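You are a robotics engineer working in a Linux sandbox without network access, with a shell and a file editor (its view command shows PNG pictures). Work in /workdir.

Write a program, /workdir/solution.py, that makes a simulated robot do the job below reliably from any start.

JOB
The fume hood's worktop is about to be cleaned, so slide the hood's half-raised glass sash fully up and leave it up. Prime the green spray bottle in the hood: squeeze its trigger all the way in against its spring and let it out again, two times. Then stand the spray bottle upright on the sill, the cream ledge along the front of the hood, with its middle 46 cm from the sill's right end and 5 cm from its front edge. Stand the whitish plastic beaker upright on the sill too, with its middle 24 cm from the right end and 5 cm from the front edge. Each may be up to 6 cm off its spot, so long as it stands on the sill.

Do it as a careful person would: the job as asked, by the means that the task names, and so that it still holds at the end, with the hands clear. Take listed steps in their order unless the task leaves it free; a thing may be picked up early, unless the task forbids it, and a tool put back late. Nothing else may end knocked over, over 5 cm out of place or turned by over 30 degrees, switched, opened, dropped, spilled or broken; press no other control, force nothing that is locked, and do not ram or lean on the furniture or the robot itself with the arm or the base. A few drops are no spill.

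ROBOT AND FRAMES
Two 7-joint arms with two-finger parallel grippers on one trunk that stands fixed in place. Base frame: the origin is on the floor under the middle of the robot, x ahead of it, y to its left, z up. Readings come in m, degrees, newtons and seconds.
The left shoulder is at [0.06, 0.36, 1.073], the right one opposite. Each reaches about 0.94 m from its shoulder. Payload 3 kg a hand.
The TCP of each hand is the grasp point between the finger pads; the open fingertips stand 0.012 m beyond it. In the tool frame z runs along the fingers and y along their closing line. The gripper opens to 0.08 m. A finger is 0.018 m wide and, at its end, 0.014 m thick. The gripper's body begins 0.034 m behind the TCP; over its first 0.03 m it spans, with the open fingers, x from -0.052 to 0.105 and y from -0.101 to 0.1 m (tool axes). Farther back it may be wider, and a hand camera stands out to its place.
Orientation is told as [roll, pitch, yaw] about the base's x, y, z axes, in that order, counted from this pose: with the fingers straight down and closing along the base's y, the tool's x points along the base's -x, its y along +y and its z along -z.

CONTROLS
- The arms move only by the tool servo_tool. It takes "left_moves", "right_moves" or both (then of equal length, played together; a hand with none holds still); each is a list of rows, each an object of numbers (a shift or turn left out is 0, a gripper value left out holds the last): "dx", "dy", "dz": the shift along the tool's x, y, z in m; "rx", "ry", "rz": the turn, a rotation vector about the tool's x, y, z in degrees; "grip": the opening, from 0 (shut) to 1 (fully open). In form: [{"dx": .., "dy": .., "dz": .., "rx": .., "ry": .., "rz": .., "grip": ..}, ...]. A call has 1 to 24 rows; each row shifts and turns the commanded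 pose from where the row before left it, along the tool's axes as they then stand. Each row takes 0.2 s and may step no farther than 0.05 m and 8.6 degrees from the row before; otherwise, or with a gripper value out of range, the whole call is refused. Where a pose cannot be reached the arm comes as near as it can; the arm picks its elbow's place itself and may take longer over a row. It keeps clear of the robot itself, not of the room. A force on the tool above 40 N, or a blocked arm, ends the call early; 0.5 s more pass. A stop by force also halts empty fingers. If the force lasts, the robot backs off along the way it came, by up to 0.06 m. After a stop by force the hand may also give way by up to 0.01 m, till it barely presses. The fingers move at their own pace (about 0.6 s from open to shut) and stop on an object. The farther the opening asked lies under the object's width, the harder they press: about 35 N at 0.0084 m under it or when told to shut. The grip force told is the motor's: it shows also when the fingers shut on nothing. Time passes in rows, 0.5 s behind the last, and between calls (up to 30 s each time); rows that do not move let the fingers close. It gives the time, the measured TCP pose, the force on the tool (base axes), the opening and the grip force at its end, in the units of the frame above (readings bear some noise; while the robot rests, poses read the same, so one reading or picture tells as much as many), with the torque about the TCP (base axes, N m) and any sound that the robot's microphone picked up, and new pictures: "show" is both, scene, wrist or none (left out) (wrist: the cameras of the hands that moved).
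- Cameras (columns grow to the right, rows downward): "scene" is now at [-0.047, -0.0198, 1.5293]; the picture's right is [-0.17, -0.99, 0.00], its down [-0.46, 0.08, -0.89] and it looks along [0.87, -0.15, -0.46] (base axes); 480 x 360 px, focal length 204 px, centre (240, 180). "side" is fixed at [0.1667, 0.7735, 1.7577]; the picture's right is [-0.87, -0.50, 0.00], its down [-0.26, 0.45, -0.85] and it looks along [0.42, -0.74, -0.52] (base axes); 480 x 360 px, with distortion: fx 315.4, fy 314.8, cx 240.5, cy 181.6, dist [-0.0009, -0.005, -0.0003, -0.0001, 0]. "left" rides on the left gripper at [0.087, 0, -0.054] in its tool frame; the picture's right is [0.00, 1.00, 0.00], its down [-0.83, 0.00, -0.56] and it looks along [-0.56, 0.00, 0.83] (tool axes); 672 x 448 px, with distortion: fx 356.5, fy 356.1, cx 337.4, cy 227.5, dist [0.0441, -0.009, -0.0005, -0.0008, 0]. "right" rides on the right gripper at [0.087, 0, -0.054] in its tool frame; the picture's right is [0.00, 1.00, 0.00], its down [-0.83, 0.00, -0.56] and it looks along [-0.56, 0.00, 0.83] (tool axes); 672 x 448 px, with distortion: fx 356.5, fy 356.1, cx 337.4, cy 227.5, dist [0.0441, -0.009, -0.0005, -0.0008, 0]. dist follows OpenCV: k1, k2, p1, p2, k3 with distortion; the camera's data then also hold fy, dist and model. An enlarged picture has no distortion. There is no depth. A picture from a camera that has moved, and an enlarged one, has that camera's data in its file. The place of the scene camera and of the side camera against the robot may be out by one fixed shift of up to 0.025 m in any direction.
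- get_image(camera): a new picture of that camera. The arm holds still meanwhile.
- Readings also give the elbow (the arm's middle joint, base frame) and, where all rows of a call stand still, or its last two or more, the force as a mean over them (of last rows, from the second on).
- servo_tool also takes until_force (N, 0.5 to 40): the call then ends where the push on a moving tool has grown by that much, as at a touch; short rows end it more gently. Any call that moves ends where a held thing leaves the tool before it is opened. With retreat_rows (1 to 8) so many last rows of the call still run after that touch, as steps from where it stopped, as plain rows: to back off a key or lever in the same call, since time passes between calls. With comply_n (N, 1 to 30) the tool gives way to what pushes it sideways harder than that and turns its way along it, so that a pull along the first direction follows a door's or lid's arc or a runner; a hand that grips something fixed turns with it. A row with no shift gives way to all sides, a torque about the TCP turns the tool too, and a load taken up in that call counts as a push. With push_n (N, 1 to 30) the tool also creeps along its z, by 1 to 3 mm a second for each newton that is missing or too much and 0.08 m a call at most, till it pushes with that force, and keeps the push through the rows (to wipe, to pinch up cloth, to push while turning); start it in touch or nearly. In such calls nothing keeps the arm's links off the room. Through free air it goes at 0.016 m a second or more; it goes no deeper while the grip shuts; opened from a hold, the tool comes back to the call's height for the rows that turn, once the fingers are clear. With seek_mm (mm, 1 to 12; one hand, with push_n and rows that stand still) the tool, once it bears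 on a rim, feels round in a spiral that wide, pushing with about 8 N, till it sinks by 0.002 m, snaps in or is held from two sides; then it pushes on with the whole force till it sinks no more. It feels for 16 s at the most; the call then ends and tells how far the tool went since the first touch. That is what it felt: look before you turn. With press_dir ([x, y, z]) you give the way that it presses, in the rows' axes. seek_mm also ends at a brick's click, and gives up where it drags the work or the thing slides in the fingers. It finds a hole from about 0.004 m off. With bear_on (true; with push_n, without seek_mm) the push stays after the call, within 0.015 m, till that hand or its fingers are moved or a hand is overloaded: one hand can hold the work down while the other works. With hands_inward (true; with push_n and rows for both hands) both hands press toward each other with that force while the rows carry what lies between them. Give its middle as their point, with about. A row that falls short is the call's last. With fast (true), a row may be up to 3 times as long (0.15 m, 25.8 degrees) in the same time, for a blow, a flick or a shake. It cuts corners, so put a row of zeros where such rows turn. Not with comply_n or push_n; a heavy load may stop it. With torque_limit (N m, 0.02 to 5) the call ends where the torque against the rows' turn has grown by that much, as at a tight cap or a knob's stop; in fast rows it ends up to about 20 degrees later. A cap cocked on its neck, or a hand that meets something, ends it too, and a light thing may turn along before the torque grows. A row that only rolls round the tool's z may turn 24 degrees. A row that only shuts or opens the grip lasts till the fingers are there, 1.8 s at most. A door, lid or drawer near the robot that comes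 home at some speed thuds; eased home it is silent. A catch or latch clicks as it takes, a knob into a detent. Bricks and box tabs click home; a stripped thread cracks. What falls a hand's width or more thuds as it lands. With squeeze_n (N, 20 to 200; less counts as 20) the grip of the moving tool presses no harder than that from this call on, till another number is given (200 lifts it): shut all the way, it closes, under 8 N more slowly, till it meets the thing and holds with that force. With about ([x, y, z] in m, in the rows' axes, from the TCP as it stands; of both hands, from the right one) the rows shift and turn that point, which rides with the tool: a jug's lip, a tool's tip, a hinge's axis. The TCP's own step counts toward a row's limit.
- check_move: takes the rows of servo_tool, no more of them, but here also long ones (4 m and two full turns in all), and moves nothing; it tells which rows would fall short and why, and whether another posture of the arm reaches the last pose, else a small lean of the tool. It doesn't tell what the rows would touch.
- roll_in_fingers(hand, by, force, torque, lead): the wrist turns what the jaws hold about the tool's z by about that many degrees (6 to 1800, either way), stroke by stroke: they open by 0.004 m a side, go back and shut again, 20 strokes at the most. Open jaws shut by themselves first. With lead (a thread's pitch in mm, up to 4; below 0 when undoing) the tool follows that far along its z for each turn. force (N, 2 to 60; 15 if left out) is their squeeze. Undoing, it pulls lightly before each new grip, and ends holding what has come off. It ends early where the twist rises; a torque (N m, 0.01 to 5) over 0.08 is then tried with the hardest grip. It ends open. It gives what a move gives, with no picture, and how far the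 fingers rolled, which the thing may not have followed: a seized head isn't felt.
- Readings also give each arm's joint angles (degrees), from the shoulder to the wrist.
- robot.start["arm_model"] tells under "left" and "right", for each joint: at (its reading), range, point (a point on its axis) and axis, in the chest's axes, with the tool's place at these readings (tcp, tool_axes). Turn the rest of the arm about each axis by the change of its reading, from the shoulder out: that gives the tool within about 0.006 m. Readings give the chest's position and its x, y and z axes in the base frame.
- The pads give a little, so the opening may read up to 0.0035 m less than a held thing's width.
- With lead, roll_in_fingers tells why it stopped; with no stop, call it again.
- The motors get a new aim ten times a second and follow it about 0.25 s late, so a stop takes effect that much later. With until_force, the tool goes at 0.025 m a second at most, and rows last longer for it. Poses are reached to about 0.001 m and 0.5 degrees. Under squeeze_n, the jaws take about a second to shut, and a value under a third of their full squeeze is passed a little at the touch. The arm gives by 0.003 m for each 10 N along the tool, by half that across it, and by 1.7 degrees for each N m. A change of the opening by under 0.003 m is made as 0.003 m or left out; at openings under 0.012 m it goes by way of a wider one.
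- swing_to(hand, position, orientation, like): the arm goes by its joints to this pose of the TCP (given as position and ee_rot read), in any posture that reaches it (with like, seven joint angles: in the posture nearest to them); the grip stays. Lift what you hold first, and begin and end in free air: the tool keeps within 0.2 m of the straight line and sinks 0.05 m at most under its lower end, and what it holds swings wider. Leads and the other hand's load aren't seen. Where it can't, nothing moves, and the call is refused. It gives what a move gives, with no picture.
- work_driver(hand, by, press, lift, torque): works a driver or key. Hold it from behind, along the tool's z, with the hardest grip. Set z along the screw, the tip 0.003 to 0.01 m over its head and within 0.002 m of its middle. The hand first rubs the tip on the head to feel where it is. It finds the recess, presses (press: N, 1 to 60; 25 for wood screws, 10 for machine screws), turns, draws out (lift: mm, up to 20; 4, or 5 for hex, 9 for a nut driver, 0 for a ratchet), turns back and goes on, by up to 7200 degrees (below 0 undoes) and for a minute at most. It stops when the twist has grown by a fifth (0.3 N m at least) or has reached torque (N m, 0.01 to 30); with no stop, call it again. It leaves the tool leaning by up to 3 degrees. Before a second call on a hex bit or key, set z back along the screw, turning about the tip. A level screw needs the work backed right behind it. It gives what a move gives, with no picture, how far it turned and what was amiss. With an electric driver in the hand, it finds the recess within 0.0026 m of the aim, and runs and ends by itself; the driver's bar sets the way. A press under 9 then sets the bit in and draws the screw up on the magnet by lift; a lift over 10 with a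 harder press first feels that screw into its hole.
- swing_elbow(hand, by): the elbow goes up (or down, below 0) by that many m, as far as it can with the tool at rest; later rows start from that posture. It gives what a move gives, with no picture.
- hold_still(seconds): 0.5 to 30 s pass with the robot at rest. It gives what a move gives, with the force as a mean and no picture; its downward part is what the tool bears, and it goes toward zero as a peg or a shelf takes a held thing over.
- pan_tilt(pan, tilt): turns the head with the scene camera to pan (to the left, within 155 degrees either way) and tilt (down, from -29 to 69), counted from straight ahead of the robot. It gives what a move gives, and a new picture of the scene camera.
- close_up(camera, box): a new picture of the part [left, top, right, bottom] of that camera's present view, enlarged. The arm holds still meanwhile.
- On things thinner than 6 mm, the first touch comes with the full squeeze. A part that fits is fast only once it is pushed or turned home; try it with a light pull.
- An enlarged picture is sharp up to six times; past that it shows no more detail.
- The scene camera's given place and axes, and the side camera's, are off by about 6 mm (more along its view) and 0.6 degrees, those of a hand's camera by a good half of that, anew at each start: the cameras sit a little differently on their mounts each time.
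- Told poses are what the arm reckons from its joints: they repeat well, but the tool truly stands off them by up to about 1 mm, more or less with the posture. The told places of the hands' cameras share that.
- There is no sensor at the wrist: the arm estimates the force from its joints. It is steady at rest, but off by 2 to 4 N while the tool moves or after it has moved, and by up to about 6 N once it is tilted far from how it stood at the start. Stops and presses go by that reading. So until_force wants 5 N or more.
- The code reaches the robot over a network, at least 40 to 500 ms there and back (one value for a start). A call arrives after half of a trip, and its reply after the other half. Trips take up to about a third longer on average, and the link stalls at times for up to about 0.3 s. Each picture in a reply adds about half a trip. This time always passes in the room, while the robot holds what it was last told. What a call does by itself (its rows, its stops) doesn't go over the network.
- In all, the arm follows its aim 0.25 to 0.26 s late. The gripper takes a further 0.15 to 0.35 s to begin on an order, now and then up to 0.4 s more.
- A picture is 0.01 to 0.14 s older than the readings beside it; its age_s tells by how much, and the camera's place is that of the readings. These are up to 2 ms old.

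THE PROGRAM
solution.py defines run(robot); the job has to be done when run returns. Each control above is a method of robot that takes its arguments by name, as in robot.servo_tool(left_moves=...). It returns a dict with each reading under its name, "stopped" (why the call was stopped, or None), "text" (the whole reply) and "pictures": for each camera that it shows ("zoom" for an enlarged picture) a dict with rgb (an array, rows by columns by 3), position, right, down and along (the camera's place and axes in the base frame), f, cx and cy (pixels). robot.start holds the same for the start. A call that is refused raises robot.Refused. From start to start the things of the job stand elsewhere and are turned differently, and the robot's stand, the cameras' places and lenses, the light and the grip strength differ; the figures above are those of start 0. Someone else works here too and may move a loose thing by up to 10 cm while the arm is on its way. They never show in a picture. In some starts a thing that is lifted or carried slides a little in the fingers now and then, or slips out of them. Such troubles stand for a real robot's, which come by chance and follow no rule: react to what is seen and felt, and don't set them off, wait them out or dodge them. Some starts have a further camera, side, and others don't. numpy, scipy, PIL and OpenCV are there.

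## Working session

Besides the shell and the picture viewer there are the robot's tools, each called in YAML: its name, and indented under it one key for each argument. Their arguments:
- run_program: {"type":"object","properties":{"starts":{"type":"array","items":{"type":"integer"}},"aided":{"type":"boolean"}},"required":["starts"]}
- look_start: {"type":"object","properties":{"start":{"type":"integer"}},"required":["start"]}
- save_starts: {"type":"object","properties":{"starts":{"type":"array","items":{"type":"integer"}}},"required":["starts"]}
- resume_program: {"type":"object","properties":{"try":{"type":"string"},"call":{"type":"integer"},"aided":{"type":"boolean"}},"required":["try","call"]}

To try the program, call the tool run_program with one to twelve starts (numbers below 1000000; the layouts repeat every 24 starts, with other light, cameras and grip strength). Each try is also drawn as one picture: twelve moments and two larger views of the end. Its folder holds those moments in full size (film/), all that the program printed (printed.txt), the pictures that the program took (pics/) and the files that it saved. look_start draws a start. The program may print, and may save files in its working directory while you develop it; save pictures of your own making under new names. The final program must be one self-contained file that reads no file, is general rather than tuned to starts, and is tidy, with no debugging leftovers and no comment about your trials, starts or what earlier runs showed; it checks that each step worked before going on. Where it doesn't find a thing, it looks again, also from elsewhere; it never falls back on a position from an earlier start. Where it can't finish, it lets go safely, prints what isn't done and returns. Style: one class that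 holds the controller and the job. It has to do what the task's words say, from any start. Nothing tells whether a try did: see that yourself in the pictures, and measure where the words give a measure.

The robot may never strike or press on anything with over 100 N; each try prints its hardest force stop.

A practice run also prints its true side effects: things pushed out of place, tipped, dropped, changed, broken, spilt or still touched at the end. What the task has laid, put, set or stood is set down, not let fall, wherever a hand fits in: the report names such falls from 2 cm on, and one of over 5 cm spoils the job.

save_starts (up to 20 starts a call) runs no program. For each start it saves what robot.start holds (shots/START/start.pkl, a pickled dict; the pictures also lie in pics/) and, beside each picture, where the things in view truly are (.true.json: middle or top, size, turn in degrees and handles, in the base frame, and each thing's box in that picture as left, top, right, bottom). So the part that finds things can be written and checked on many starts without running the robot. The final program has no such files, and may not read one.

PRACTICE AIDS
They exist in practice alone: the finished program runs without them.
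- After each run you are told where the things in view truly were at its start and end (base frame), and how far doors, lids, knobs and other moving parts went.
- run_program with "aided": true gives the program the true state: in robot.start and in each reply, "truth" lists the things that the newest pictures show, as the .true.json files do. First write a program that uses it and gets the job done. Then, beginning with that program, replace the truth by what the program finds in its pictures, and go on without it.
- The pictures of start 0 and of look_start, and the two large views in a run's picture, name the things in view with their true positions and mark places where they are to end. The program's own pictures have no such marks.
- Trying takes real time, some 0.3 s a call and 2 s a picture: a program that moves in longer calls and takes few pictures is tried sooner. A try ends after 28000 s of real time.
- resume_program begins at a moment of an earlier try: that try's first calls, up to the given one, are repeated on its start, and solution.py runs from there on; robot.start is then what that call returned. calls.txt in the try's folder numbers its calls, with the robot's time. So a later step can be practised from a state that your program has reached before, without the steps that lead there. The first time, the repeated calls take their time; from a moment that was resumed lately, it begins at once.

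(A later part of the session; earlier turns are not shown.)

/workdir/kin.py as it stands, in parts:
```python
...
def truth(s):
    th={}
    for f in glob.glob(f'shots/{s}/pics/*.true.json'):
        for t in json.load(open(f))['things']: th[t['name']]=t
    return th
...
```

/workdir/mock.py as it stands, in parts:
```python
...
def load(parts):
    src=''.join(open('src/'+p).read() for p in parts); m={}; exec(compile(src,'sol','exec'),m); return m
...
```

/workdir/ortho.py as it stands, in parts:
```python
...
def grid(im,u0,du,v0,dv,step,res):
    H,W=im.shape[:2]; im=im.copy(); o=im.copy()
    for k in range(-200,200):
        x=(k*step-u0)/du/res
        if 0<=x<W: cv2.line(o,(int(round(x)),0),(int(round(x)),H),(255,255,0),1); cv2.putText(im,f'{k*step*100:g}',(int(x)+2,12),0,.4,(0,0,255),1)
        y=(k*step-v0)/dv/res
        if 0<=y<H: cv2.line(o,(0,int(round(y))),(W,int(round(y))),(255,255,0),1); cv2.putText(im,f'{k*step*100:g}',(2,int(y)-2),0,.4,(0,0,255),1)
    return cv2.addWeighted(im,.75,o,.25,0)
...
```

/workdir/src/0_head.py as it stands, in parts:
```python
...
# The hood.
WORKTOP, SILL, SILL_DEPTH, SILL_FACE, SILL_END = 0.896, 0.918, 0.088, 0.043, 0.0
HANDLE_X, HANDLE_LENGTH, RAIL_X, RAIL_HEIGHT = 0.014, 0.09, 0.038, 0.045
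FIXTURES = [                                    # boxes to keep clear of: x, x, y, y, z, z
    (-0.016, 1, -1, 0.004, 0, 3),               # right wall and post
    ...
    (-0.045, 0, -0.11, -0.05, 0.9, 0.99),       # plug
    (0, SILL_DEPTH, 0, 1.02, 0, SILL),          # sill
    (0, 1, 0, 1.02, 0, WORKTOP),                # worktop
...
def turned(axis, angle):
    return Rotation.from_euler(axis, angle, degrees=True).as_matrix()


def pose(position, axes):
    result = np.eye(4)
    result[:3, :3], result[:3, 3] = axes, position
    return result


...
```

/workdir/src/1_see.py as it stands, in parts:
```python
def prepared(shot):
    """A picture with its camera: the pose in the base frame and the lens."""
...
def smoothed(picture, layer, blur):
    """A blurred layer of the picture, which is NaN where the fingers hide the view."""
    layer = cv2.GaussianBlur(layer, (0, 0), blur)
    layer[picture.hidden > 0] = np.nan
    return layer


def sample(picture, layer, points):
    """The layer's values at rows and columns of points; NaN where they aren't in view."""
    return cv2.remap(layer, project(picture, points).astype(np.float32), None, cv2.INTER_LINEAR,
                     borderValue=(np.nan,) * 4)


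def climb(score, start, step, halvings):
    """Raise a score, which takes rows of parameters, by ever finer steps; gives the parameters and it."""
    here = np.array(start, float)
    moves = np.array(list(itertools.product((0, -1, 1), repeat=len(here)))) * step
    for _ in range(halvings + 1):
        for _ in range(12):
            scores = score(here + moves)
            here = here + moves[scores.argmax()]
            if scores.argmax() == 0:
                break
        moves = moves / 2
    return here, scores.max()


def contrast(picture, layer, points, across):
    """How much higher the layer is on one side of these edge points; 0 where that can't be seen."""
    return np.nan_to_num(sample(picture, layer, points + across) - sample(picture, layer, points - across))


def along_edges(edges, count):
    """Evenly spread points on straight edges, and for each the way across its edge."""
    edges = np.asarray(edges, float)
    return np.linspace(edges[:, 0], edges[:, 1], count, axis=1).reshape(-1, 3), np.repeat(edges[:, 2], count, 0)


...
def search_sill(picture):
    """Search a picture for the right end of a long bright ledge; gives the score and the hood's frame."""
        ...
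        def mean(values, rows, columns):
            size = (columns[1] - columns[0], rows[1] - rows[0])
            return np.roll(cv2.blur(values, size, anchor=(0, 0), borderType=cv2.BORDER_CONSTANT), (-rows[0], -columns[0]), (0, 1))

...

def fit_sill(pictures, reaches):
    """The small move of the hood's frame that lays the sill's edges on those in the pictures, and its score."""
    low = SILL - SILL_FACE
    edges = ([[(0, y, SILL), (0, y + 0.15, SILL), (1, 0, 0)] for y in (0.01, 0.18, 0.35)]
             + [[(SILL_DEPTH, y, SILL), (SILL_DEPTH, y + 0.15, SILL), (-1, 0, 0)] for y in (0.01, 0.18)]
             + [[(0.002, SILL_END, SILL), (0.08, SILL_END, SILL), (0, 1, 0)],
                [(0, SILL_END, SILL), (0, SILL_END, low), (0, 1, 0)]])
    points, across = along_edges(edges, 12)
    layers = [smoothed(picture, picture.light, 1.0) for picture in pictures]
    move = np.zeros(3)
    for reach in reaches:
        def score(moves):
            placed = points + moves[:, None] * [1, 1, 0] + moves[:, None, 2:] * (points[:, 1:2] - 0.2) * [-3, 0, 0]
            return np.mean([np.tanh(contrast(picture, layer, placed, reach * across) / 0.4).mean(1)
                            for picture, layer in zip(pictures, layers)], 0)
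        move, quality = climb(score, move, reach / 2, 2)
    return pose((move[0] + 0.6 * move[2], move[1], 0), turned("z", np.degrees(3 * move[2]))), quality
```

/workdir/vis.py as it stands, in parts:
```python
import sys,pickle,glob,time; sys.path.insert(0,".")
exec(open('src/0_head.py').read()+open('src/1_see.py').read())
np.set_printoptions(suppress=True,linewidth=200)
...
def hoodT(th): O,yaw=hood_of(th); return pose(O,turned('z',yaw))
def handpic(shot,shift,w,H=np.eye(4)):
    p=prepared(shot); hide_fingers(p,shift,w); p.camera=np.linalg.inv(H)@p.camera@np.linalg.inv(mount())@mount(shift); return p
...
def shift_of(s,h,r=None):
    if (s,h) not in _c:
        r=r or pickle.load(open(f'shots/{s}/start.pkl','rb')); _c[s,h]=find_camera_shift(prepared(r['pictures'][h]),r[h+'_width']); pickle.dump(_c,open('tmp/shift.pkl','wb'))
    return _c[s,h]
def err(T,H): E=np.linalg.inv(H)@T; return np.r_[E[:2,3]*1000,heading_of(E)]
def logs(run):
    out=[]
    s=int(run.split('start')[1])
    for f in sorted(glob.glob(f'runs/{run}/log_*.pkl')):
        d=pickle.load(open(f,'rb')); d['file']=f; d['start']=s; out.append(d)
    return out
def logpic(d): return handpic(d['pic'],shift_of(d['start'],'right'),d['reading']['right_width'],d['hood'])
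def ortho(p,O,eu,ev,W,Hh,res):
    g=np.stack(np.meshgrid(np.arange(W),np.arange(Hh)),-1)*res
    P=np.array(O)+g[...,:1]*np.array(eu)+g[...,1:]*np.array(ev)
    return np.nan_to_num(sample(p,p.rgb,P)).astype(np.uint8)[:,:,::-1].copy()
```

View /workdir/tmp/a.png

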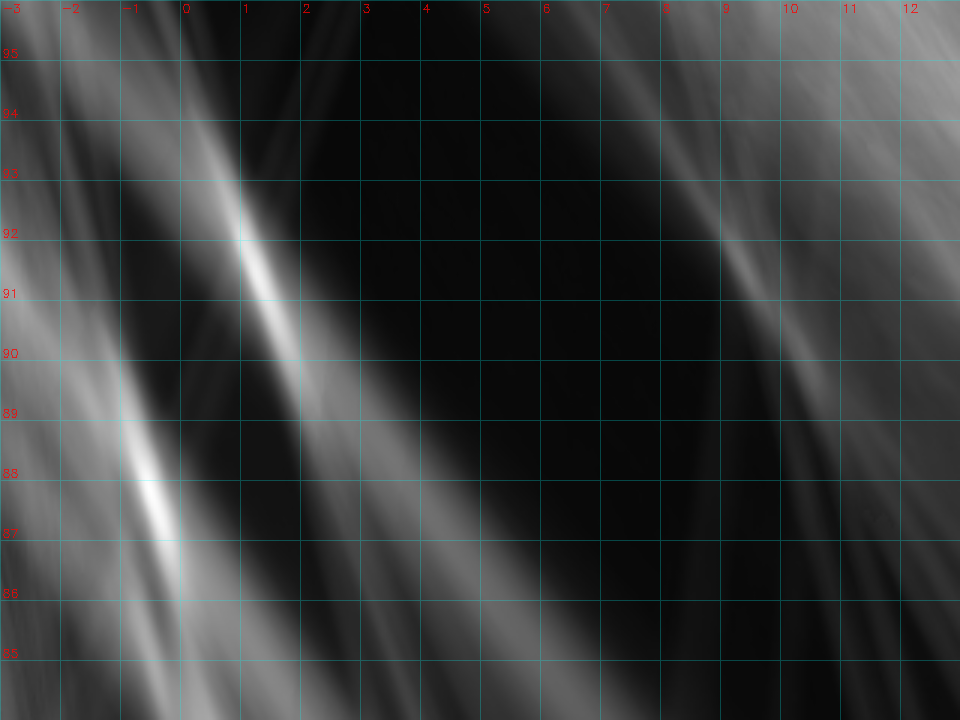

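```bash
cd /workdir && cat > tmp/f.py <<'EOF'
exec(open('vis.py').read())
ims=[cv2.imread('runs/005_start0/pics/018_right.png'),cv2.imread('runs/005_start0/pics/021_right.png')]
for run in ('007_start1','007_start22'):
    d=logs(run)[0]; ims.append(d['pic']['rgb'][:,:,::-1])
cv2.imwrite('tmp/a.png',np.vstack([np.hstack(ims[:2]),np.hstack(ims[2:])]))
EOF
ls runs/005_start0/pics | head -60 | tr '\n' ' '; python3 tmp/f.py; head -20 runs/007_start1/printed.txt
```

```text
000_left.json 000_left.png 000_right.json 000_right.png 000_scene.json 000_scene.png 000_side.json 000_side.png 007_left.json 007_left.png 008_zoom.json 008_zoom.png 013_left.json 013_left.png 014_zoom.json 014_zoom.png 018_right.json 018_right.png 021_right.json 021_right.png 038_right.json 038_right.png 039_scene.json 039_scene.png 050_right.json 050_right.png   1 t=   2.5 servo_too  9 l p=[-0.4354  0.7808  1.4999] h=-90 pi=90 F=[-1.7, -1.9, -0.1] w=0.0799 g=0.1   ['heard: click, click, click, click']
  2 t=   6.7 swing_to   0 r p=[-0.0951  0.1839  1.2673] h=-0 pi=-0 F=[-0.2, 1.6, -1.5] w=0.0799 g=0.1   ['heard: click, click, click, click']
  3 t=   8.3 servo_too  1 r p=[-0.0951  0.1837  1.2672] h=-0 pi=0 F=[-0.5, 1.9, -1.3] w=0.0449 g=0.1   ['heard: click, click, click, click']
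  4 t=   9.7 servo_too  3 r p=[-0.01    0.1841  1.2668] h=0 pi=0 F=[-1.0, 1.3, -2.4] w=0.0449 g=0.2   ['heard: click, click, click, click']
  5 t=  11.5 servo_too  1 r p=[0.0144 0.1845 1.2671] h=0 pi=0 F=[-1.5, 1.3, -2.6] w=0.0449 g=0.1 {'until_force': 10}  ['heard: click, click, click, click']
  6 t=  13.3 servo_too  1 r p=[0.0153 0.1848 1.2669] h=0 pi=0 F=[-1.2, 2.4, 0.0] w=0.0069 g=35.7   ['heard: click, click, click, click']
  7 t=  14.4 servo_too  2 r p=[0.0153 0.1848 1.2732] h=0 pi=0 F=[-2.9, -0.8, -15.8] w=0.0069 g=36.0   ['heard: click, click, click, click']
  8 t=  18.9 servo_too 19 r p=[0.0154 0.1849 1.3741] h=0 pi=0 F=[-3.0, 1.3, -15.5] w=0.0069 g=36.4 {'until_force': 14}  ['heard: click, click, click, click']
  9 t=  24.1 servo_too 21 r p=[0.0153 0.185  1.4674] h=0 pi=0 F=[-3.8, 1.6, -16.4] w=0.0069 g=36.1 {'until_force': 14} stopped in row 21 (right hand): the force on the tool changed by as much as was asked; the commanded pose now lies on the row's line, as far along as the tool got ['heard: click, click, click, click']
 10 t=  25.3 servo_too 21 r p=[0.0153 0.185  1.4674] h=0 pi=0 F=[-3.3, 1.9, -17.1] w=0.0069 g=35.4 {'until_force': 14} stopped in row 3 (right hand): the force on the tool changed by as much as was asked; the commanded pose now lies on the row's line, as far along as the tool got ['heard: click, click, click, click']
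 11 t=  26.9 servo_too  1 r p=[0.0159 0.1852 1.4677] h=0 pi=-0 F=[-1.8, 1.5, -2.6] w=0.0449 g=0.0   ['heard: click, click, click, click']
 12 t=  28.0 servo_too  2 r p=[-0.0535  0.1852  1.4665] h=0 pi=-0 F=[-1.0, 1.8, -2.7] w=0.0449 g=0.0   ['heard: click, click, click, click']
 13 t=   0.0 get_image  0 r p=[-0.0535  0.1852  1.4665] h=0 pi=-0 F=None w=None g=None {'camera': 'right'}  
      PIC sash | bottle [0.1726 0.1263 0.896 ] n=154 tilt=0 | beaker [0.129 0.318 0.896] n=0 tilt=3
 14 t=  31.8 servo_too 12 r p=[-0.0861  0.2196  1.1556] h=-5 pi=16 F=[-1.0, 0.9, -0.4] w=0.0799 g=0.2   ['heard: click, click, click, click']
 15 t=   0.0 get_image  0 r p=[-0.0861  0.2196  1.1556] h=-5 pi=16 F=None w=None g=None {'camera': 'right'}  
      PIC find1 | bottle [0.1726 0.1263 0.896 ] n=154 tilt=0 | beaker [0.129 0.318 0.896] n=0 tilt=3
 16 t=  34.6 servo_too  4 r p=[-0.0433  0.3288  1.0957] h=-35 pi=7 F=[0.2, 0.6, -4.7] w=0.0799 g=0.1   ['heard: click, click, click, click']
 17 t=  36.3 servo_too  1 r p=[-0.0467  0.3319  1.097 ] h=-35 pi=7 F=[-1.1, 1.7, -4.1] w=0.0799 g=0.0   ['heard: click, click, click, click']
 18 t=   0.0 get_image  0 r p=[-0.0467  0.3319  1.097 ] h=-35 pi=7 F=None w=None g=None {'camera': 'right'}  
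```

View /workdir/tmp/a.png

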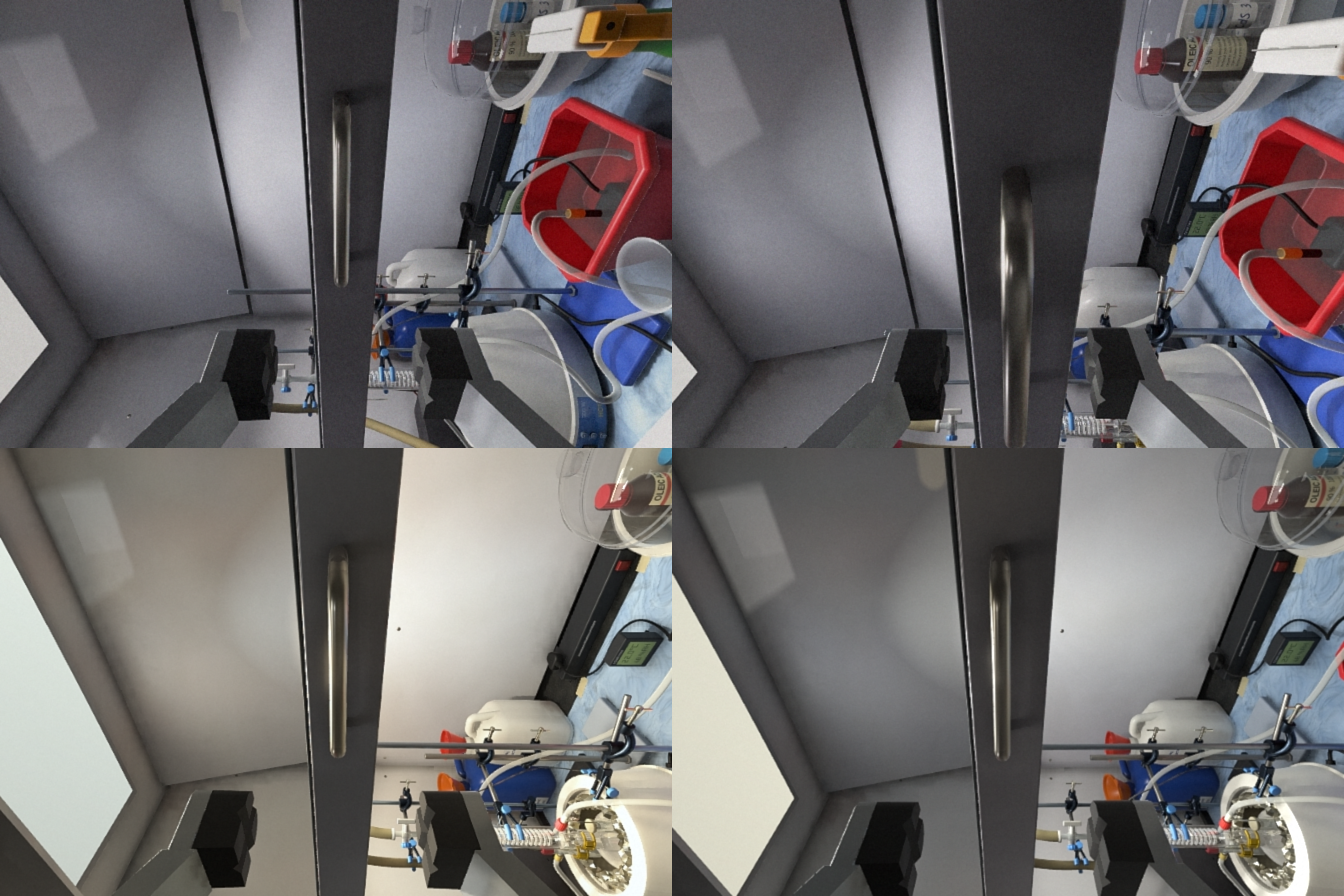

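```bash
cd /workdir && cat > tmp/f.py <<'EOF'
exec(open('vis.py').read())
from ortho import grid
ims=[]
res=0.001
for s in (0,1,5,10,21,22):
    r=pickle.load(open(f'shots/{s}/start.pkl','rb')); H=hoodT(truth(s)); row=[]
    for h in ('right','left'):
        p=handpic(r['pictures'][h],shift_of(s,h),r[h+'_width'],H)
        row.append(grid(ortho(p,(0.2,0.15,SILL),(0,-1,0),(-1,0,0),220,250,res),0.15,-1,0.2,-1,0.05,res))
    ims.append(np.vstack(row))
top=np.hstack(ims)
ims=[]
for run in ('007_start1','007_start22'):
    p=logpic(logs(run)[0]); res=0.0004
    ims.append(grid(ortho(p,(0.038,0.34,1.51),(0,-1,0),(0,0,-1),660,220,res),0.34,-1,1.51,-1,0.01,res))
rows=[top,np.hstack(ims)]
for S in ((0,1),(5,22)):
  for h in ('right','left','scene'):
    ims=[]
    for s in S:
        r=pickle.load(open(f'shots/{s}/start.pkl','rb')); H=hoodT(truth(s)); res=0.0012
        if h=='scene': p=prepared(r['pictures'][h]); p.camera=np.linalg.inv(H)@p.camera
        else: p=handpic(r['pictures'][h],shift_of(s,h),r[h+'_width'],H)
        ims.append(grid(ortho(p,(0.038,0.75,1.33),(0,-1,0),(0,0,-1),660,100,res),0.75,-1,1.33,-1,0.05,res))
    rows.append(np.hstack(ims))
cv2.imwrite('tmp/a.png',np.vstack(rows))
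EOF
python3 tmp/f.py
```

```text
(no output)
```

View /workdir/tmp/a.png

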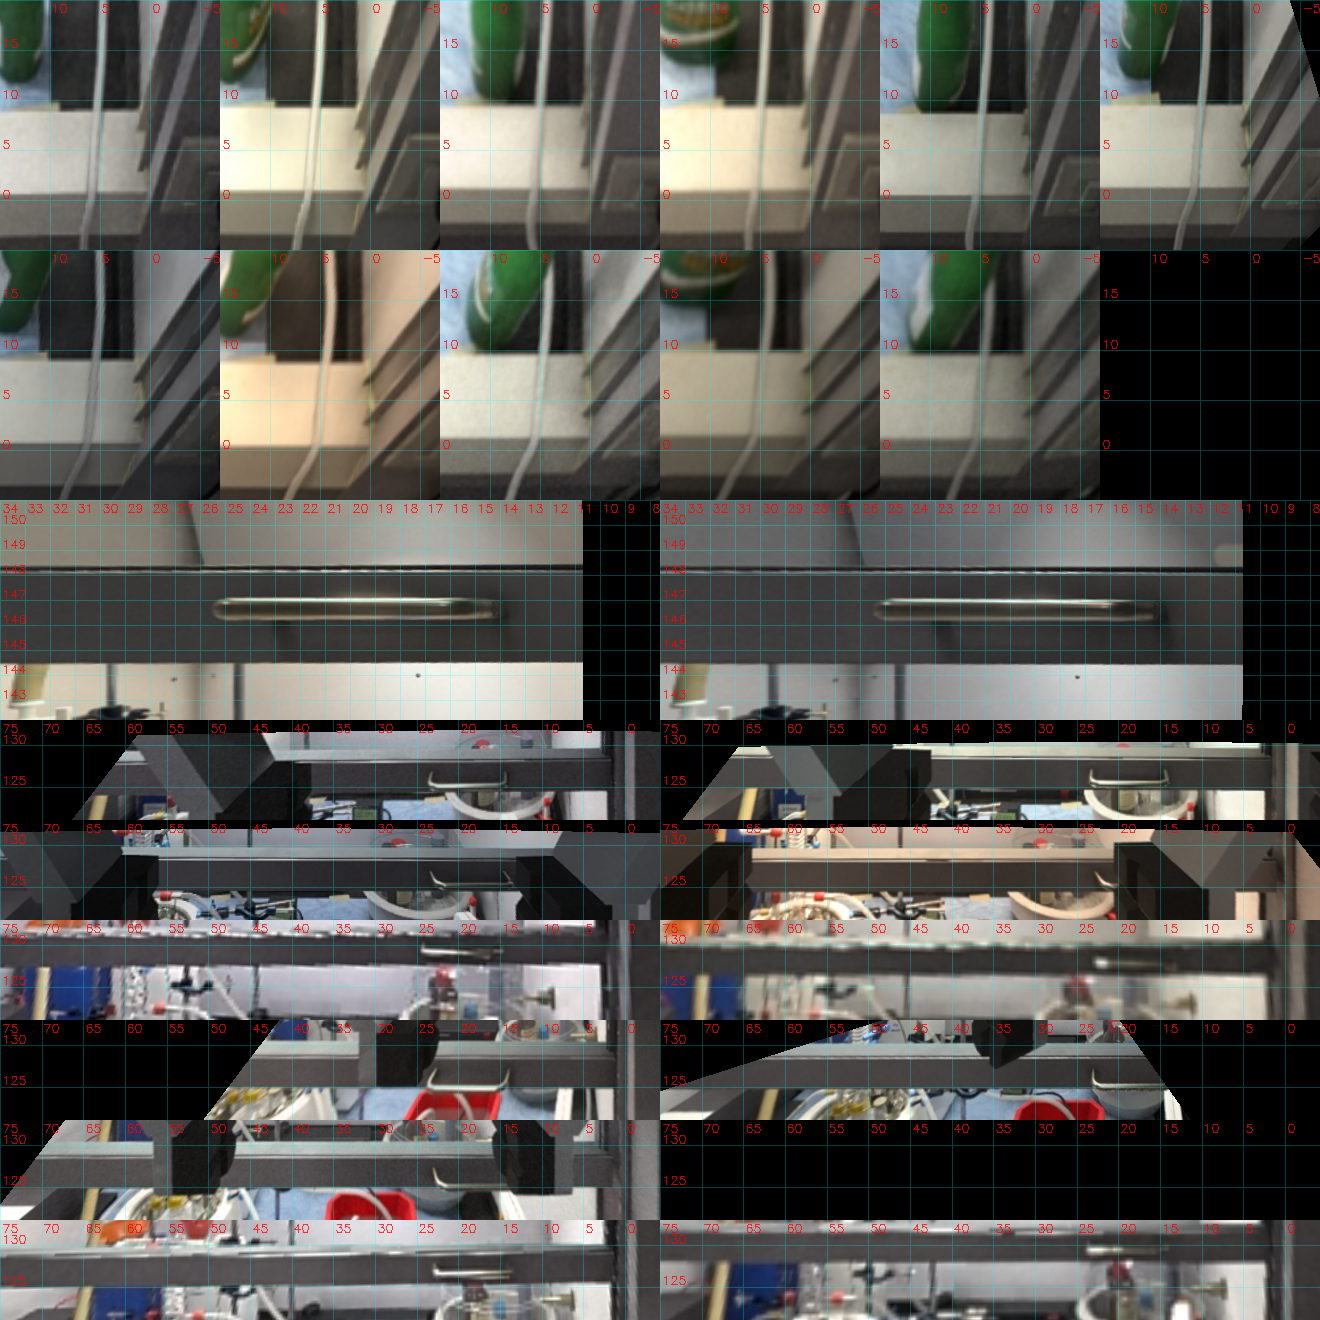

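```bash
cd /workdir && python3 - <<'EOF'
s=open('src/0_head.py').read()
s=s.replace("""WORKTOP, SILL, SILL_DEPTH, SILL_FACE, SILL_END = 0.896, 0.918, 0.088, 0.043, 0.0
HANDLE_X, HANDLE_LENGTH, RAIL_X, RAIL_HEIGHT = 0.014, 0.09, 0.038, 0.045
""","""WORKTOP, SILL, SILL_FRONT, SILL_BACK = 0.896, 0.918, 0.011, 0.093
SILL_EDGES = [                                  # one end, the other, and the way to the brighter side
    *[[(SILL_FRONT, y, SILL), (SILL_FRONT, y + 0.14, SILL), (1, 0, 0)] for y in (0.01, 0.15, 0.35)],
    *[[(-0.005, y, 0.878), (-0.005, y + 0.14, 0.878), (0.7, 0, 0.7)] for y in (0.08, 0.35)],
    *[[(SILL_BACK, y, SILL), (SILL_BACK, y + 0.09, SILL), (-1, 0, 0)] for y in (0.01, 0.15)]]
END_EDGES = [[(0.014, 0.006, SILL), (0.075, 0.006, SILL), (0, 1, 0)],
             [(0.009, 0.006, 0.913), (-0.003, 0.006, 0.883), (0, 1, 0)],
             [(0.115, 0.002, WORKTOP), (0.19, 0.002, WORKTOP), (0, -1, 0)]]
HANDLE_X, HANDLE_LENGTH, RAIL_X, RAIL_BELOW, RAIL_ABOVE = 0.014, 0.09, 0.038, 0.0225, 0.0165
""").replace("(0, SILL_DEPTH, 0, 1.02, 0, SILL),          # sill","(0, SILL_BACK, 0, 1.02, 0, SILL),           # sill")
open('src/0_head.py','w').write(s)
s=open('src/1_see.py').read()
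i=s.index('def fit_sill')
s=s[:i]+'''def edge_score(pictures, edges, reach):
    """A score for rows of placings (x, y, z, yaw) of edges: how well the pictures show them there."""
    points, across = along_edges(edges, 14)
    layers = [smoothed(picture, picture.light, 1.0) for picture in pictures]

    def score(placings):
        placed = points + placings[:, None, :3] + np.radians(placings[:, None, 3:]) * (points[:, 1:2] - 0.2) * [-1, 0, 0]
        return np.sum([np.tanh(contrast(picture, layer, placed, reach * across) / 0.4).mean(1)
                       for picture, layer in zip(pictures, layers)], 0)
    return score


def fit_sill(pictures, doubt):
    """The move of the hood's frame that lays the sill's edges on those in the pictures, and its score."""
    placing = np.zeros(4)
    for reach in (doubt / 3, doubt / 8, 0.002):
        placing, quality = climb(edge_score(pictures, SILL_EDGES, reach), placing, reach * np.array([0.5, 0, 0, 100]), 2)
    tried = placing + np.outer(np.arange(-2 * doubt, 2 * doubt, 0.001), (0, 1, 0, 0))
    placing = tried[sum(edge_score(pictures, END_EDGES, reach)(tried) for reach in (0.003, 0.007, 0.014)).argmax()]
    return pose((placing[0] + 0.2 * np.radians(placing[3]), placing[1], 0), turned("z", placing[3])), quality


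def rail_edges(end):
    return [[(RAIL_X, 0.06, z), (RAIL_X, end, z), (0, 0, np.sign(z))] for z in (-RAIL_BELOW, RAIL_ABOVE)]


def search_rail(pictures):
    """The height at which the pictures show a dark, plain band across the hood's mouth."""
    heights, total = np.arange(SILL + 0.04, 1.6, 0.004), 0
    plane = np.stack(np.meshgrid([RAIL_X], np.arange(0.06, 0.7, 0.008), heights, indexing="ij"), -1)[0]
    for picture in pictures:
        light = sample(picture, smoothed(picture, picture.light, 0.7), plane)
        above, upper, lower, below = (np.roll(light, -rows, 1) for rows in (7, 2, -3, -9))
        darker = np.minimum(above - upper, below - lower + 0.2) - np.abs(upper - lower)
        total += cv2.blur(np.nan_to_num(np.tanh(darker / 0.3)).mean(0).clip(0), (1, 5)).ravel()
    return heights[total.argmax()], total.max()


def fit_handle(picture, height):
    """Where a close picture shows the middle of the sash's handle, near this height; or None."""
    tried = np.array(list(itertools.product(np.arange(-0.02, 0.021, 0.004), [0], height + np.arange(-0.05, 0.05, 0.001), [0])))
    start = tried[edge_score([picture], rail_edges(0.3), 0.002)(tried).argmax()]
    placing, quality = climb(edge_score([picture], rail_edges(0.3), 0.0007), start, (0.001, 0, 0.0005, 0.5), 2)
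    along = np.arange(0.06, 0.36, 0.001)
    strip = np.stack(np.meshgrid([HANDLE_X], along, np.linspace(-0.004, 0.004, 9), indexing="ij"), -1)[0] + placing[:3]
    gloss = np.nan_to_num(np.ptp(sample(picture, smoothed(picture, picture.light, 1.0), strip), axis=1))
    gloss = np.convolve(np.tanh(gloss / 0.4), np.ones(round(HANDLE_LENGTH * 1000)) / (HANDLE_LENGTH * 1000), "same")
    print(round(quality,2), gloss.max().round(2), end=' ')
    if quality < 0.3 or gloss.max() < 0.5:
        return None
    return np.array([HANDLE_X + placing[0], along[gloss > gloss.max() - 0.03].mean(), placing[2]])
'''
s=s.replace("""    moves = np.array(list(itertools.product((0, -1, 1), repeat=len(here)))) * step
""","""    moves = np.array(list(itertools.product(*[(0, -size, size) if size else (0,) for size in np.broadcast_to(step, here.shape)])))
""")
open('src/1_see.py','w').write(s)
EOF
cat > tmp/f.py <<'EOF'
exec(open('vis.py').read())
if os.path.exists('tmp/coarse.pkl'): C=pickle.load(open('tmp/coarse.pkl','rb'))
else: C={}
E=[]
for s in range(40):
    r=pickle.load(open(f'shots/{s}/start.pkl','rb')); H=hoodT(truth(s))
    def P(h,T):
        if h=='scene': p=prepared(r['pictures'][h]); p.camera=np.linalg.inv(T)@p.camera; return p
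        return handpic(r['pictures'][h],shift_of(s,h),r[h+'_width'],T)
    if s not in C: C[s]={h:search_sill(P(h,np.eye(4))) for h in ('right','scene')}
    out=[]
    for h in ('right','scene'):
        T=C[s][h][1]; t=time.time()
        M,q=fit_sill([P('right',T),P('left',T)],0.045); T=T@M
        out.append(f"{err(C[s][h][1],H).round(0)} -> {err(T,H).round(1)} q={q:.2f}"); E.append(err(T,H))
    z,q=search_rail([P(h,T) for h in ('right','left','scene')])
    print(s,*out,f'rail {z:.3f} {q:.2f}',[round(search_rail([P(h,T)])[0],3) for h in ('right','left','scene')],round(time.time()-t,2))
pickle.dump(C,open('tmp/coarse.pkl','wb')); E=np.array(E); print(E.mean(0),E.std(0))
for run in ('007_start1','007_start5','007_start10','007_start2','007_start0','007_start22'):
    L=logs(run); print(run,fit_handle(logpic(L[0]),1.45), [ (err(M,np.eye(4)).round(1),round(q,2)) for M,q in (fit_sill([logpic(d)],0.015) for d in L[1:3])])
EOF
python3 tmp/f.py 2>&1 | sed 's/np.float64//g'
```

```text
0 [ 3. 16.  0.] -> [-2.7  3.   0.4] q=1.11 [43. 16.  0.] -> [42.6  0.   0.3] q=0.36 rail 1.242 0.77 [(1.238), (1.242), (1.282)] 0.26
1 [11. 12.  0.] -> [-3.   3.  -0.1] q=0.89 [27.  4.  0.] -> [-3.  3. -0.] q=0.90 rail 1.582 0.70 [(1.266), (1.262), (1.582)] 0.33
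2 [11.  4.  0.] -> [-0.5 -6.   0. ] q=0.83 [43. -4.  0.] -> [-0.  -6.   0.1] q=0.82 rail 1.582 0.66 [(1.262), (1.266), (1.582)] 0.28
3 [13. 16.  0.] -> [3.3 2.  0.2] q=1.17 [13.  8.  0.] -> [3.4 2.  0.2] q=1.19 rail 1.270 1.12 [(1.266), (1.266), (1.274)] 0.25
4 [ 5. 20.  0.] -> [-0.6  4.   0.3] q=1.21 [ 37. -12.   0.] -> [42.9 -5.   0.2] q=0.35 rail 1.242 0.80 [(1.242), (1.242), (1.274)] 0.23
5 [ 9. 12.  0.] -> [1.8 0.  0.2] q=1.16 [17. 12.  0.] -> [1.6 0.  0.2] q=1.16 rail 1.270 0.84 [(1.266), (1.266), (1.582)] 0.32
6 [11.  8.  0.] -> [6.8 0.  0.7] q=0.65 [ 3. 16.  0.] -> [6.8 0.  0.6] q=0.64 rail 1.270 0.76 [(1.266), (1.282), (1.266)] 0.24
7 [ 3. 10.  0.] -> [ 6.9 -8.   0.5] q=0.70 [19.  2.  0.] -> [ 6.8 -8.   0.5] q=0.69 rail 1.274 0.76 [(1.262), (1.266), (1.582)] 0.25
8 [11. 10.  0.] -> [ 2.8 -5.   0.2] q=0.97 [27.  2.  0.] -> [ 2.7 -5.   0.2] q=0.97 rail 1.274 0.93 [(1.262), (1.266), (1.582)] 0.32
9 [13.  4.  0.] -> [ 3.9 -9.  -0. ] q=1.09 [ 37. -12.   0.] -> [ 46.7 -10.   -0.1] q=0.32 rail 1.242 0.84 [(1.242), (1.238), (1.266)] 0.3
10 [ 5. 10.  0.] -> [ 3.  -2.   0.1] q=0.78 [45.  2.  0.] -> [46.1 -5.   0. ] q=0.31 rail 1.242 0.69 [(1.238), (1.242), (1.274)] 0.26
11 [13.  8.  0.] -> [ 3.6 -8.   0.1] q=1.11 [5. 0. 0.] -> [ 3.4 -8.   0. ] q=1.11 rail 1.270 1.06 [(1.266), (1.266), (1.274)] 0.27
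12 [ 5. 18.  0.] -> [ 1.2 -4.   0.2] q=0.75 [13. 10.  0.] -> [ 1.1 -4.   0.3] q=0.78 rail 1.274 1.03 [(1.262), (1.266), (1.278)] 0.27
13 [ 1. 10.  0.] -> [-4.4  3.   0.1] q=0.93 [17. 10.  0.] -> [-4.5  3.   0.1] q=0.92 rail 1.274 0.52 [(0.958), (1.262), (1.274)] 0.32
14 [13. 16.  0.] -> [1.8 3.  0.1] q=1.09 [21.  8.  0.] -> [2.  3.  0.2] q=1.11 rail 1.278 0.74 [(1.266), (1.266), (1.282)] 0.25
15 [ 7. 18.  0.] -> [-0.   2.   0.3] q=0.86 [ 7. 18.  0.] -> [-0.   2.   0.3] q=0.86 rail 1.270 1.21 [(1.266), (1.262), (1.27)] 0.25
16 [ 3. 10.  0.] -> [-2.6 -5.   0.1] q=0.95 [-5. -6.  0.] -> [-2.8 -5.   0.1] q=0.95 rail 1.266 1.07 [(1.262), (1.266), (1.266)] 0.27
17 [17.  8.  0.] -> [ 1.7 -3.  -0. ] q=0.82 [1. 0. 0.] -> [ 1.9 -3.   0.1] q=0.82 rail 1.266 0.80 [(0.958), (1.254), (1.27)] 0.31
18 [ 7. 10.  0.] -> [3.1 0.  0.6] q=0.51 [39. -6.  0.] -> [3.5 0.  0.6] q=0.51 rail 1.278 0.76 [(1.266), (1.274), (1.278)] 0.27
19 [ 9. 12.  0.] -> [ 2.7 -1.   0.1] q=0.78 [25. 20.  0.] -> [2.5 0.  0.1] q=0.77 rail 1.274 0.75 [(1.266), (1.262), (1.278)] 0.32
20 [ 3. 12.  0.] -> [-5.9 -3.   0.1] q=0.87 [19.  4.  0.] -> [-6.  -3.   0.1] q=0.88 rail 1.270 0.93 [(1.266), (1.262), (1.582)] 0.3
21 [-1. 54.  0.] -> [-2.9 -3.   0.1] q=0.98 [-18.  15.  -3.] -> [-3.8  3.3  0. ] q=0.94 rail 1.266 0.82 [(1.262), (1.266), (1.262)] 0.36
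22 [11. 18.  0.] -> [2.2 0.3 0.1] q=0.62 [51. 10.  0.] -> [2.4 0.3 0.1] q=0.64 rail 1.298 0.43 [(1.266), (1.07), (1.298)] 0.31
23 [5. 8. 0.] -> [ 3.8  0.  -0.1] q=0.63 [29. -8.  0.] -> [ 3.8  0.  -0. ] q=0.62 rail 1.270 0.95 [(1.258), (1.266), (1.274)] 0.26
24 [3. 8. 0.] -> [-8.6  1.  -0.1] q=0.98 [43.  8.  0.] -> [36.1  0.  -0.4] q=0.25 rail 1.278 0.73 [(1.242), (1.242), (1.278)] 0.23
25 [11. 12.  0.] -> [ 3.2 -1.   0.1] q=0.99 [51.  4.  0.] -> [48.8 -6.  -0.1] q=0.30 rail 1.238 0.73 [(1.242), (1.238), (1.282)] 0.29
26 [11.  4.  0.] -> [-0.1 -3.   0. ] q=0.87 [35.  4.  0.] -> [47.2 -6.   0.3] q=0.18 rail 1.242 0.62 [(1.242), (1.238), (1.27)] 0.22
27 [5. 8. 0.] -> [-0.6  0.   0. ] q=1.05 [37. 16.  0.] -> [42.2 -2.  -0.1] q=0.34 rail 1.242 0.73 [(1.238), (1.242), (1.266)] 0.23
28 [ 5. 12.  0.] -> [-2.4 -7.  -0. ] q=0.94 [21. 12.  0.] -> [-2.3 -7.  -0.1] q=0.94 rail 1.274 0.91 [(1.262), (1.266), (1.282)] 0.24
29 [ 9. 20.  0.] -> [-1.9  0.  -0.2] q=1.16 [33.  4.  0.] -> [-2.   0.  -0.2] q=1.17 rail 1.266 0.67 [(1.266), (1.266), (1.29)] 0.27
30 [11. 16.  0.] -> [-11.1   2.   -0.9] q=0.64 [ 43. -16.   0.] -> [34.7  1.  -0.5] q=0.17 rail 1.242 0.60 [(1.246), (1.238), (1.27)] 0.26
31 [11. 10.  0.] -> [ 5.9 -4.   0.4] q=1.06 [19. -6.  0.] -> [ 6.1 -4.   0.5] q=1.06 rail 1.270 0.95 [(1.262), (1.266), (1.582)] 0.28
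32 [ 3. 10.  0.] -> [-4.5  2.  -0.3] q=1.00 [11.  2.  0.] -> [-4.7  2.  -0.3] q=0.99 rail 1.274 0.88 [(1.258), (1.266), (1.278)] 0.22
33 [-3. 20.  0.] -> [-6.   3.  -0.1] q=0.84 [ 61. -12.   0.] -> [38.   0.   0.1] q=0.32 rail 1.242 0.61 [(1.238), (1.242), (1.29)] 0.26
34 [13. 10.  0.] -> [-0.6  6.  -0.1] q=1.13 [29. -6.  0.] -> [66.4 -5.  10. ] q=0.32 rail 1.582 0.14 [(1.242), (0.958), (1.582)] 0.29
35 [ 5. 16.  0.] -> [ 5.4 -3.   0.4] q=1.02 [29. -8.  0.] -> [ 5.5 -3.   0.4] q=1.00 rail 1.270 0.86 [(1.262), (1.266), (1.278)] 0.29
36 [ 5. 18.  0.] -> [-2.2 -4.  -0.1] q=1.16 [ 21. -22.   0.] -> [-2.3 -4.  -0.1] q=1.13 rail 1.278 0.82 [(1.266), (1.266), (1.282)] 0.28
37 [ 9. 10.  0.] -> [ 1.6 -6.   0.1] q=0.90 [41. 18.  0.] -> [49.8 -8.   0. ] q=0.32 rail 1.270 0.67 [(0.958), (1.238), (1.27)] 0.24
38 [13.  8.  0.] -> [5.8 0.  0.1] q=1.07 [33.  4. -3.] -> [6.  8.1 0.1] q=1.07 rail 1.266 0.61 [(1.266), (1.266), (1.29)] 0.28
39 [ 7. 18.  0.] -> [3.4 2.  0.5] q=0.80 [ 7. 10.  0.] -> [3.6 2.  0.6] q=0.82 rail 1.266 1.14 [(1.262), (1.266), (1.266)] 0.28
[ 7.33712384 -1.57615473  0.2325    ] [16.57730355  3.82586798  1.12454489]
0.74 0.98 007_start1 [0.01275  0.18     1.467375] [(array([ 0. ,  5. , -0.2]), np.float32(0.57)), (array([-0.7, 17. , -0.1]), np.float32(0.54))]
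0.63 0.94 007_start5 [0.0065   0.1725   1.469375] [(array([-1.1, -5. , -0.2]), np.float32(0.57)), (array([-1.1, 14. , -0.2]), np.float32(0.49))]
0.66 0.98 007_start10 [0.015  0.18   1.4665] [(array([-1.4, -5. ,  0.1]), np.float32(0.53)), (array([-0. , 19. ,  0.4]), np.float32(0.47))]
0.69 0.98 007_start2 [0.0165   0.178    1.468375] [(array([ 0.5,  6. , -0.2]), np.float32(0.56)), (array([ 0.7, 13. ,  0. ]), np.float32(0.5))]
0.69 0.98 007_start0 [0.01475  0.179    1.468375] [(array([ 2.2, -7. ,  0.5]), np.float32(0.58)), (array([ 2.2, 16. ,  0.4]), np.float32(0.52))]
0.71 0.98 007_start22 [0.013  0.1795 1.467 ] [(array([-1.8, 12. ,  0.1]), np.float32(0.65)), (array([ 2.1, 22. ,  0.5]), np.float32(0.53))]
```

```bash
cd /workdir && cat > tmp/f.py <<'EOF'
exec(open('vis.py').read())
from ortho import grid
pics=[]
for run in ('007_start1','007_start5','007_start10','007_start2','007_start0'):
    pics+=[logpic(d) for d in logs(run)]
U,Z=np.meshgrid(np.arange(0.06,-0.04,-0.0005),np.arange(0.96,0.86,-0.0005))
out=[]
for xs in (np.linspace(0.11,0.18,8),np.linspace(0.012,0.028,5),np.linspace(0.04,0.065,5)):
    acc=np.zeros(U.shape);cnt=np.zeros(U.shape)
    for p in pics:
        lay=smoothed(p,p.light,1.0); g=np.hypot(*np.gradient(lay))
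        v=np.array([sample(p,g,np.stack([0*U+x,U,Z],-1)) for x in xs]); ok=np.isfinite(v).sum(0)>3
        import warnings; warnings.simplefilter('ignore')
        m=np.nanmedian(v,0); acc+=np.where(ok,np.tanh(m/0.08),0); cnt+=ok
    im=acc/np.maximum(cnt,8); im=(255*im/im.max()).astype(np.uint8); im=cv2.resize(im,None,fx=2,fy=2)
    out.append(grid(cv2.cvtColor(im,cv2.COLOR_GRAY2BGR),0.06,-1,0.96,-1,0.01,0.0005/2))
L=logs('007_start1'); a=np.hstack([L[k]['pic']['rgb'][:,:,::-1] for k in (1,2)])
b=np.hstack(out); b=np.pad(b,((0,0),(0,a.shape[1]-b.shape[1]),(0,0)))
cv2.imwrite('tmp/a.png',np.vstack([b,a]))
EOF
python3 tmp/f.py
```

```text
(no output)
```

View /workdir/tmp/a.png

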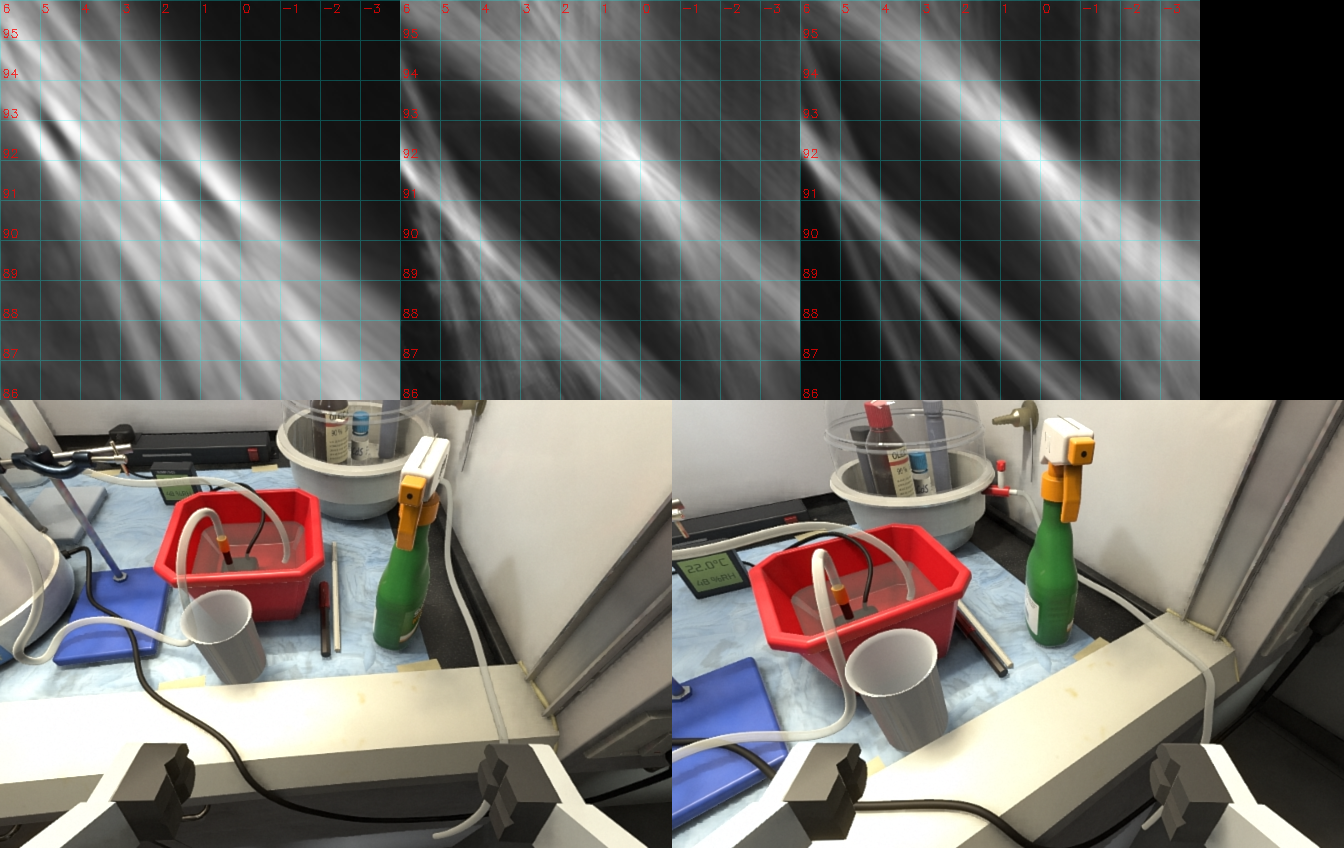

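```bash
cd /workdir && python3 - <<'EOF'
s=open('src/0_head.py').read()
i=s.index('END_EDGES'); j=s.index('HANDLE_X, HANDLE_LENGTH')
s=s[:i]+'''END_EDGES = [[(0.014, 0.003, SILL), (0.075, 0.003, SILL), (0, 1, 0)],
             [(0.105, 0.002, 0.912), (0.145, 0.002, 0.912), (0, -1, 0)],
             [(0.145, 0.002, 0.912), (0.19, 0.002, 0.912), (0, -1, 0)]]
'''+s[j:]
open('src/0_head.py','w').write(s)
s=open('src/1_see.py').read()
i=s.index('def fit_sill'); j=s.index('def rail_edges')
s=s[:i]+'''def fit_sill(pictures, doubt):
    """The move of the hood's frame that lays the sill's edges on those in the pictures, and its score."""
    def scan(placing, axis, edges, reaches):
        tried = placing + np.outer(np.arange(-doubt, doubt, 0.001), np.eye(4)[axis])
        return tried[sum(edge_score(pictures, edges, reach)(tried) for reach in reaches).argmax()]

    placing = scan(np.zeros(4), 0, SILL_EDGES, (0.008, 0.016))
    for reach in (0.012, 0.005, 0.002):
        placing, quality = climb(edge_score(pictures, SILL_EDGES, reach), placing, reach * np.array([0.5, 0, 0, 100]), 2)
    placing = scan(placing, 1, END_EDGES, (0.002, 0.005, 0.013))
    return pose((placing[0] + 0.2 * np.radians(placing[3]), placing[1], 0), turned("z", placing[3])), quality


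'''+s[j:]
s=s.replace("np.arange(SILL + 0.04, 1.6, 0.004)","np.arange(SILL + 0.04, 1.52, 0.004)")
open('src/1_see.py','w').write(s)
EOF
cat > tmp/g.py <<'EOF'
exec(open('vis.py').read())
C=pickle.load(open('tmp/coarse.pkl','rb'))
E=[];Z=[];Q=[]
for s in range(40):
    r=pickle.load(open(f'shots/{s}/start.pkl','rb')); H=hoodT(truth(s))
    def P(h,T):
        if h=='scene': p=prepared(r['pictures'][h]); p.camera=np.linalg.inv(T)@p.camera; return p
        return handpic(r['pictures'][h],shift_of(s,h),r[h+'_width'],T)
    for h in ('right','scene'):
        T=C[s][h][1]
        M,q=fit_sill([P('right',T),P('left',T)],0.08); T=T@M; e=err(T,H); E.append(e); Q.append(q)
        if np.abs(e*[1,1,10]).max()>7: print(s,h,e.round(1),q)
    Z.append(search_rail([P(h,T) for h in ('right','left','scene')]))
E=np.array(E); print(E.mean(0),E.std(0),min(Q)); print(np.round(Z,3).T)
for run in ('007_start1','007_start5','007_start10','007_start2','007_start0','007_start22'):
    L=logs(run); print(run, [ (err(M,np.eye(4)).round(1),round(float(q),2)) for M,q in (fit_sill([logpic(d)],0.02) for d in L[1:3])])
EOF
python3 tmp/g.py 2>&1 | sed 's/np.float64//g'
```

```text
0 right [-2.9  9.   0.3] 1.1072317
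0 scene [-2.9  9.   0.3] 1.1072317
6 scene [7.1 3.  0.7] 0.6439314
7 scene [ 7.3 -1.   0.5] 0.68957186
13 right [-4.4 10.   0.1] 0.9246967
13 scene [-4.4 10.   0.1] 0.9246967
21 scene [-3.3  9.2  0.1] 0.93926024
24 right [-8.6  7.  -0.1] 0.97876865
24 scene [-8.6  7.  -0.1] 0.97876865
30 right [-11.1  10.   -0.9] 0.6377846
30 scene [-11.7  10.   -0.7] 0.62249935
32 right [-4.6  9.  -0.4] 0.99824977
32 scene [-4.3  9.  -0.3] 0.99382377
33 right [-6. 10. -0.] 0.8381586
33 scene [-5.8 10.  -0. ] 0.8320605
38 scene [5.7 8.1 0. ] 1.0716176
[0.34582752 4.01132021 0.1184375 ] [4.1152229  3.00245158 0.26207536] 0.50841296
[[1.266 1.27  1.286 1.27  1.27  1.27  1.27  1.274 1.27  1.278 1.266 1.27  1.274 1.274 1.278 1.27  1.266 1.266 1.278 1.274 1.27  1.266 1.298 1.27  1.29  1.266 1.266 1.274 1.278 1.266 1.278 1.27
  1.274 1.266 1.278 1.27  1.278 1.286 1.266 1.266]
 [0.652 0.665 0.462 1.112 0.735 0.851 0.726 0.77  0.93  0.864 0.476 1.014 1.032 0.51  0.753 1.217 1.068 0.807 0.746 0.734 0.941 0.831 0.427 0.973 0.636 0.636 0.546 0.878 0.902 0.686 0.524 0.946
  0.875 0.548 0.788 0.845 0.813 0.611 0.611 1.146]]
007_start1 [(array([-0.1,  2. , -0.3]), 0.57), (array([-0.8,  2. , -0.1]), 0.54)]
007_start5 [(array([-1.1,  4. , -0.2]), 0.57), (array([-0.9,  2. , -0.2]), 0.49)]
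007_start10 [(array([-1.4,  4. ,  0.1]), 0.53), (array([-0.3,  4. ,  0.3]), 0.47)]
007_start2 [(array([ 0.5,  3. , -0.1]), 0.56), (array([0.7, 2. , 0.1]), 0.5)]
007_start0 [(array([1.9, 3. , 0.4]), 0.58), (array([2.4, 0. , 0.6]), 0.52)]
007_start22 [(array([-1.7,  8. ,  0.1]), 0.65), (array([2.1, 6. , 0.5]), 0.53)]
```

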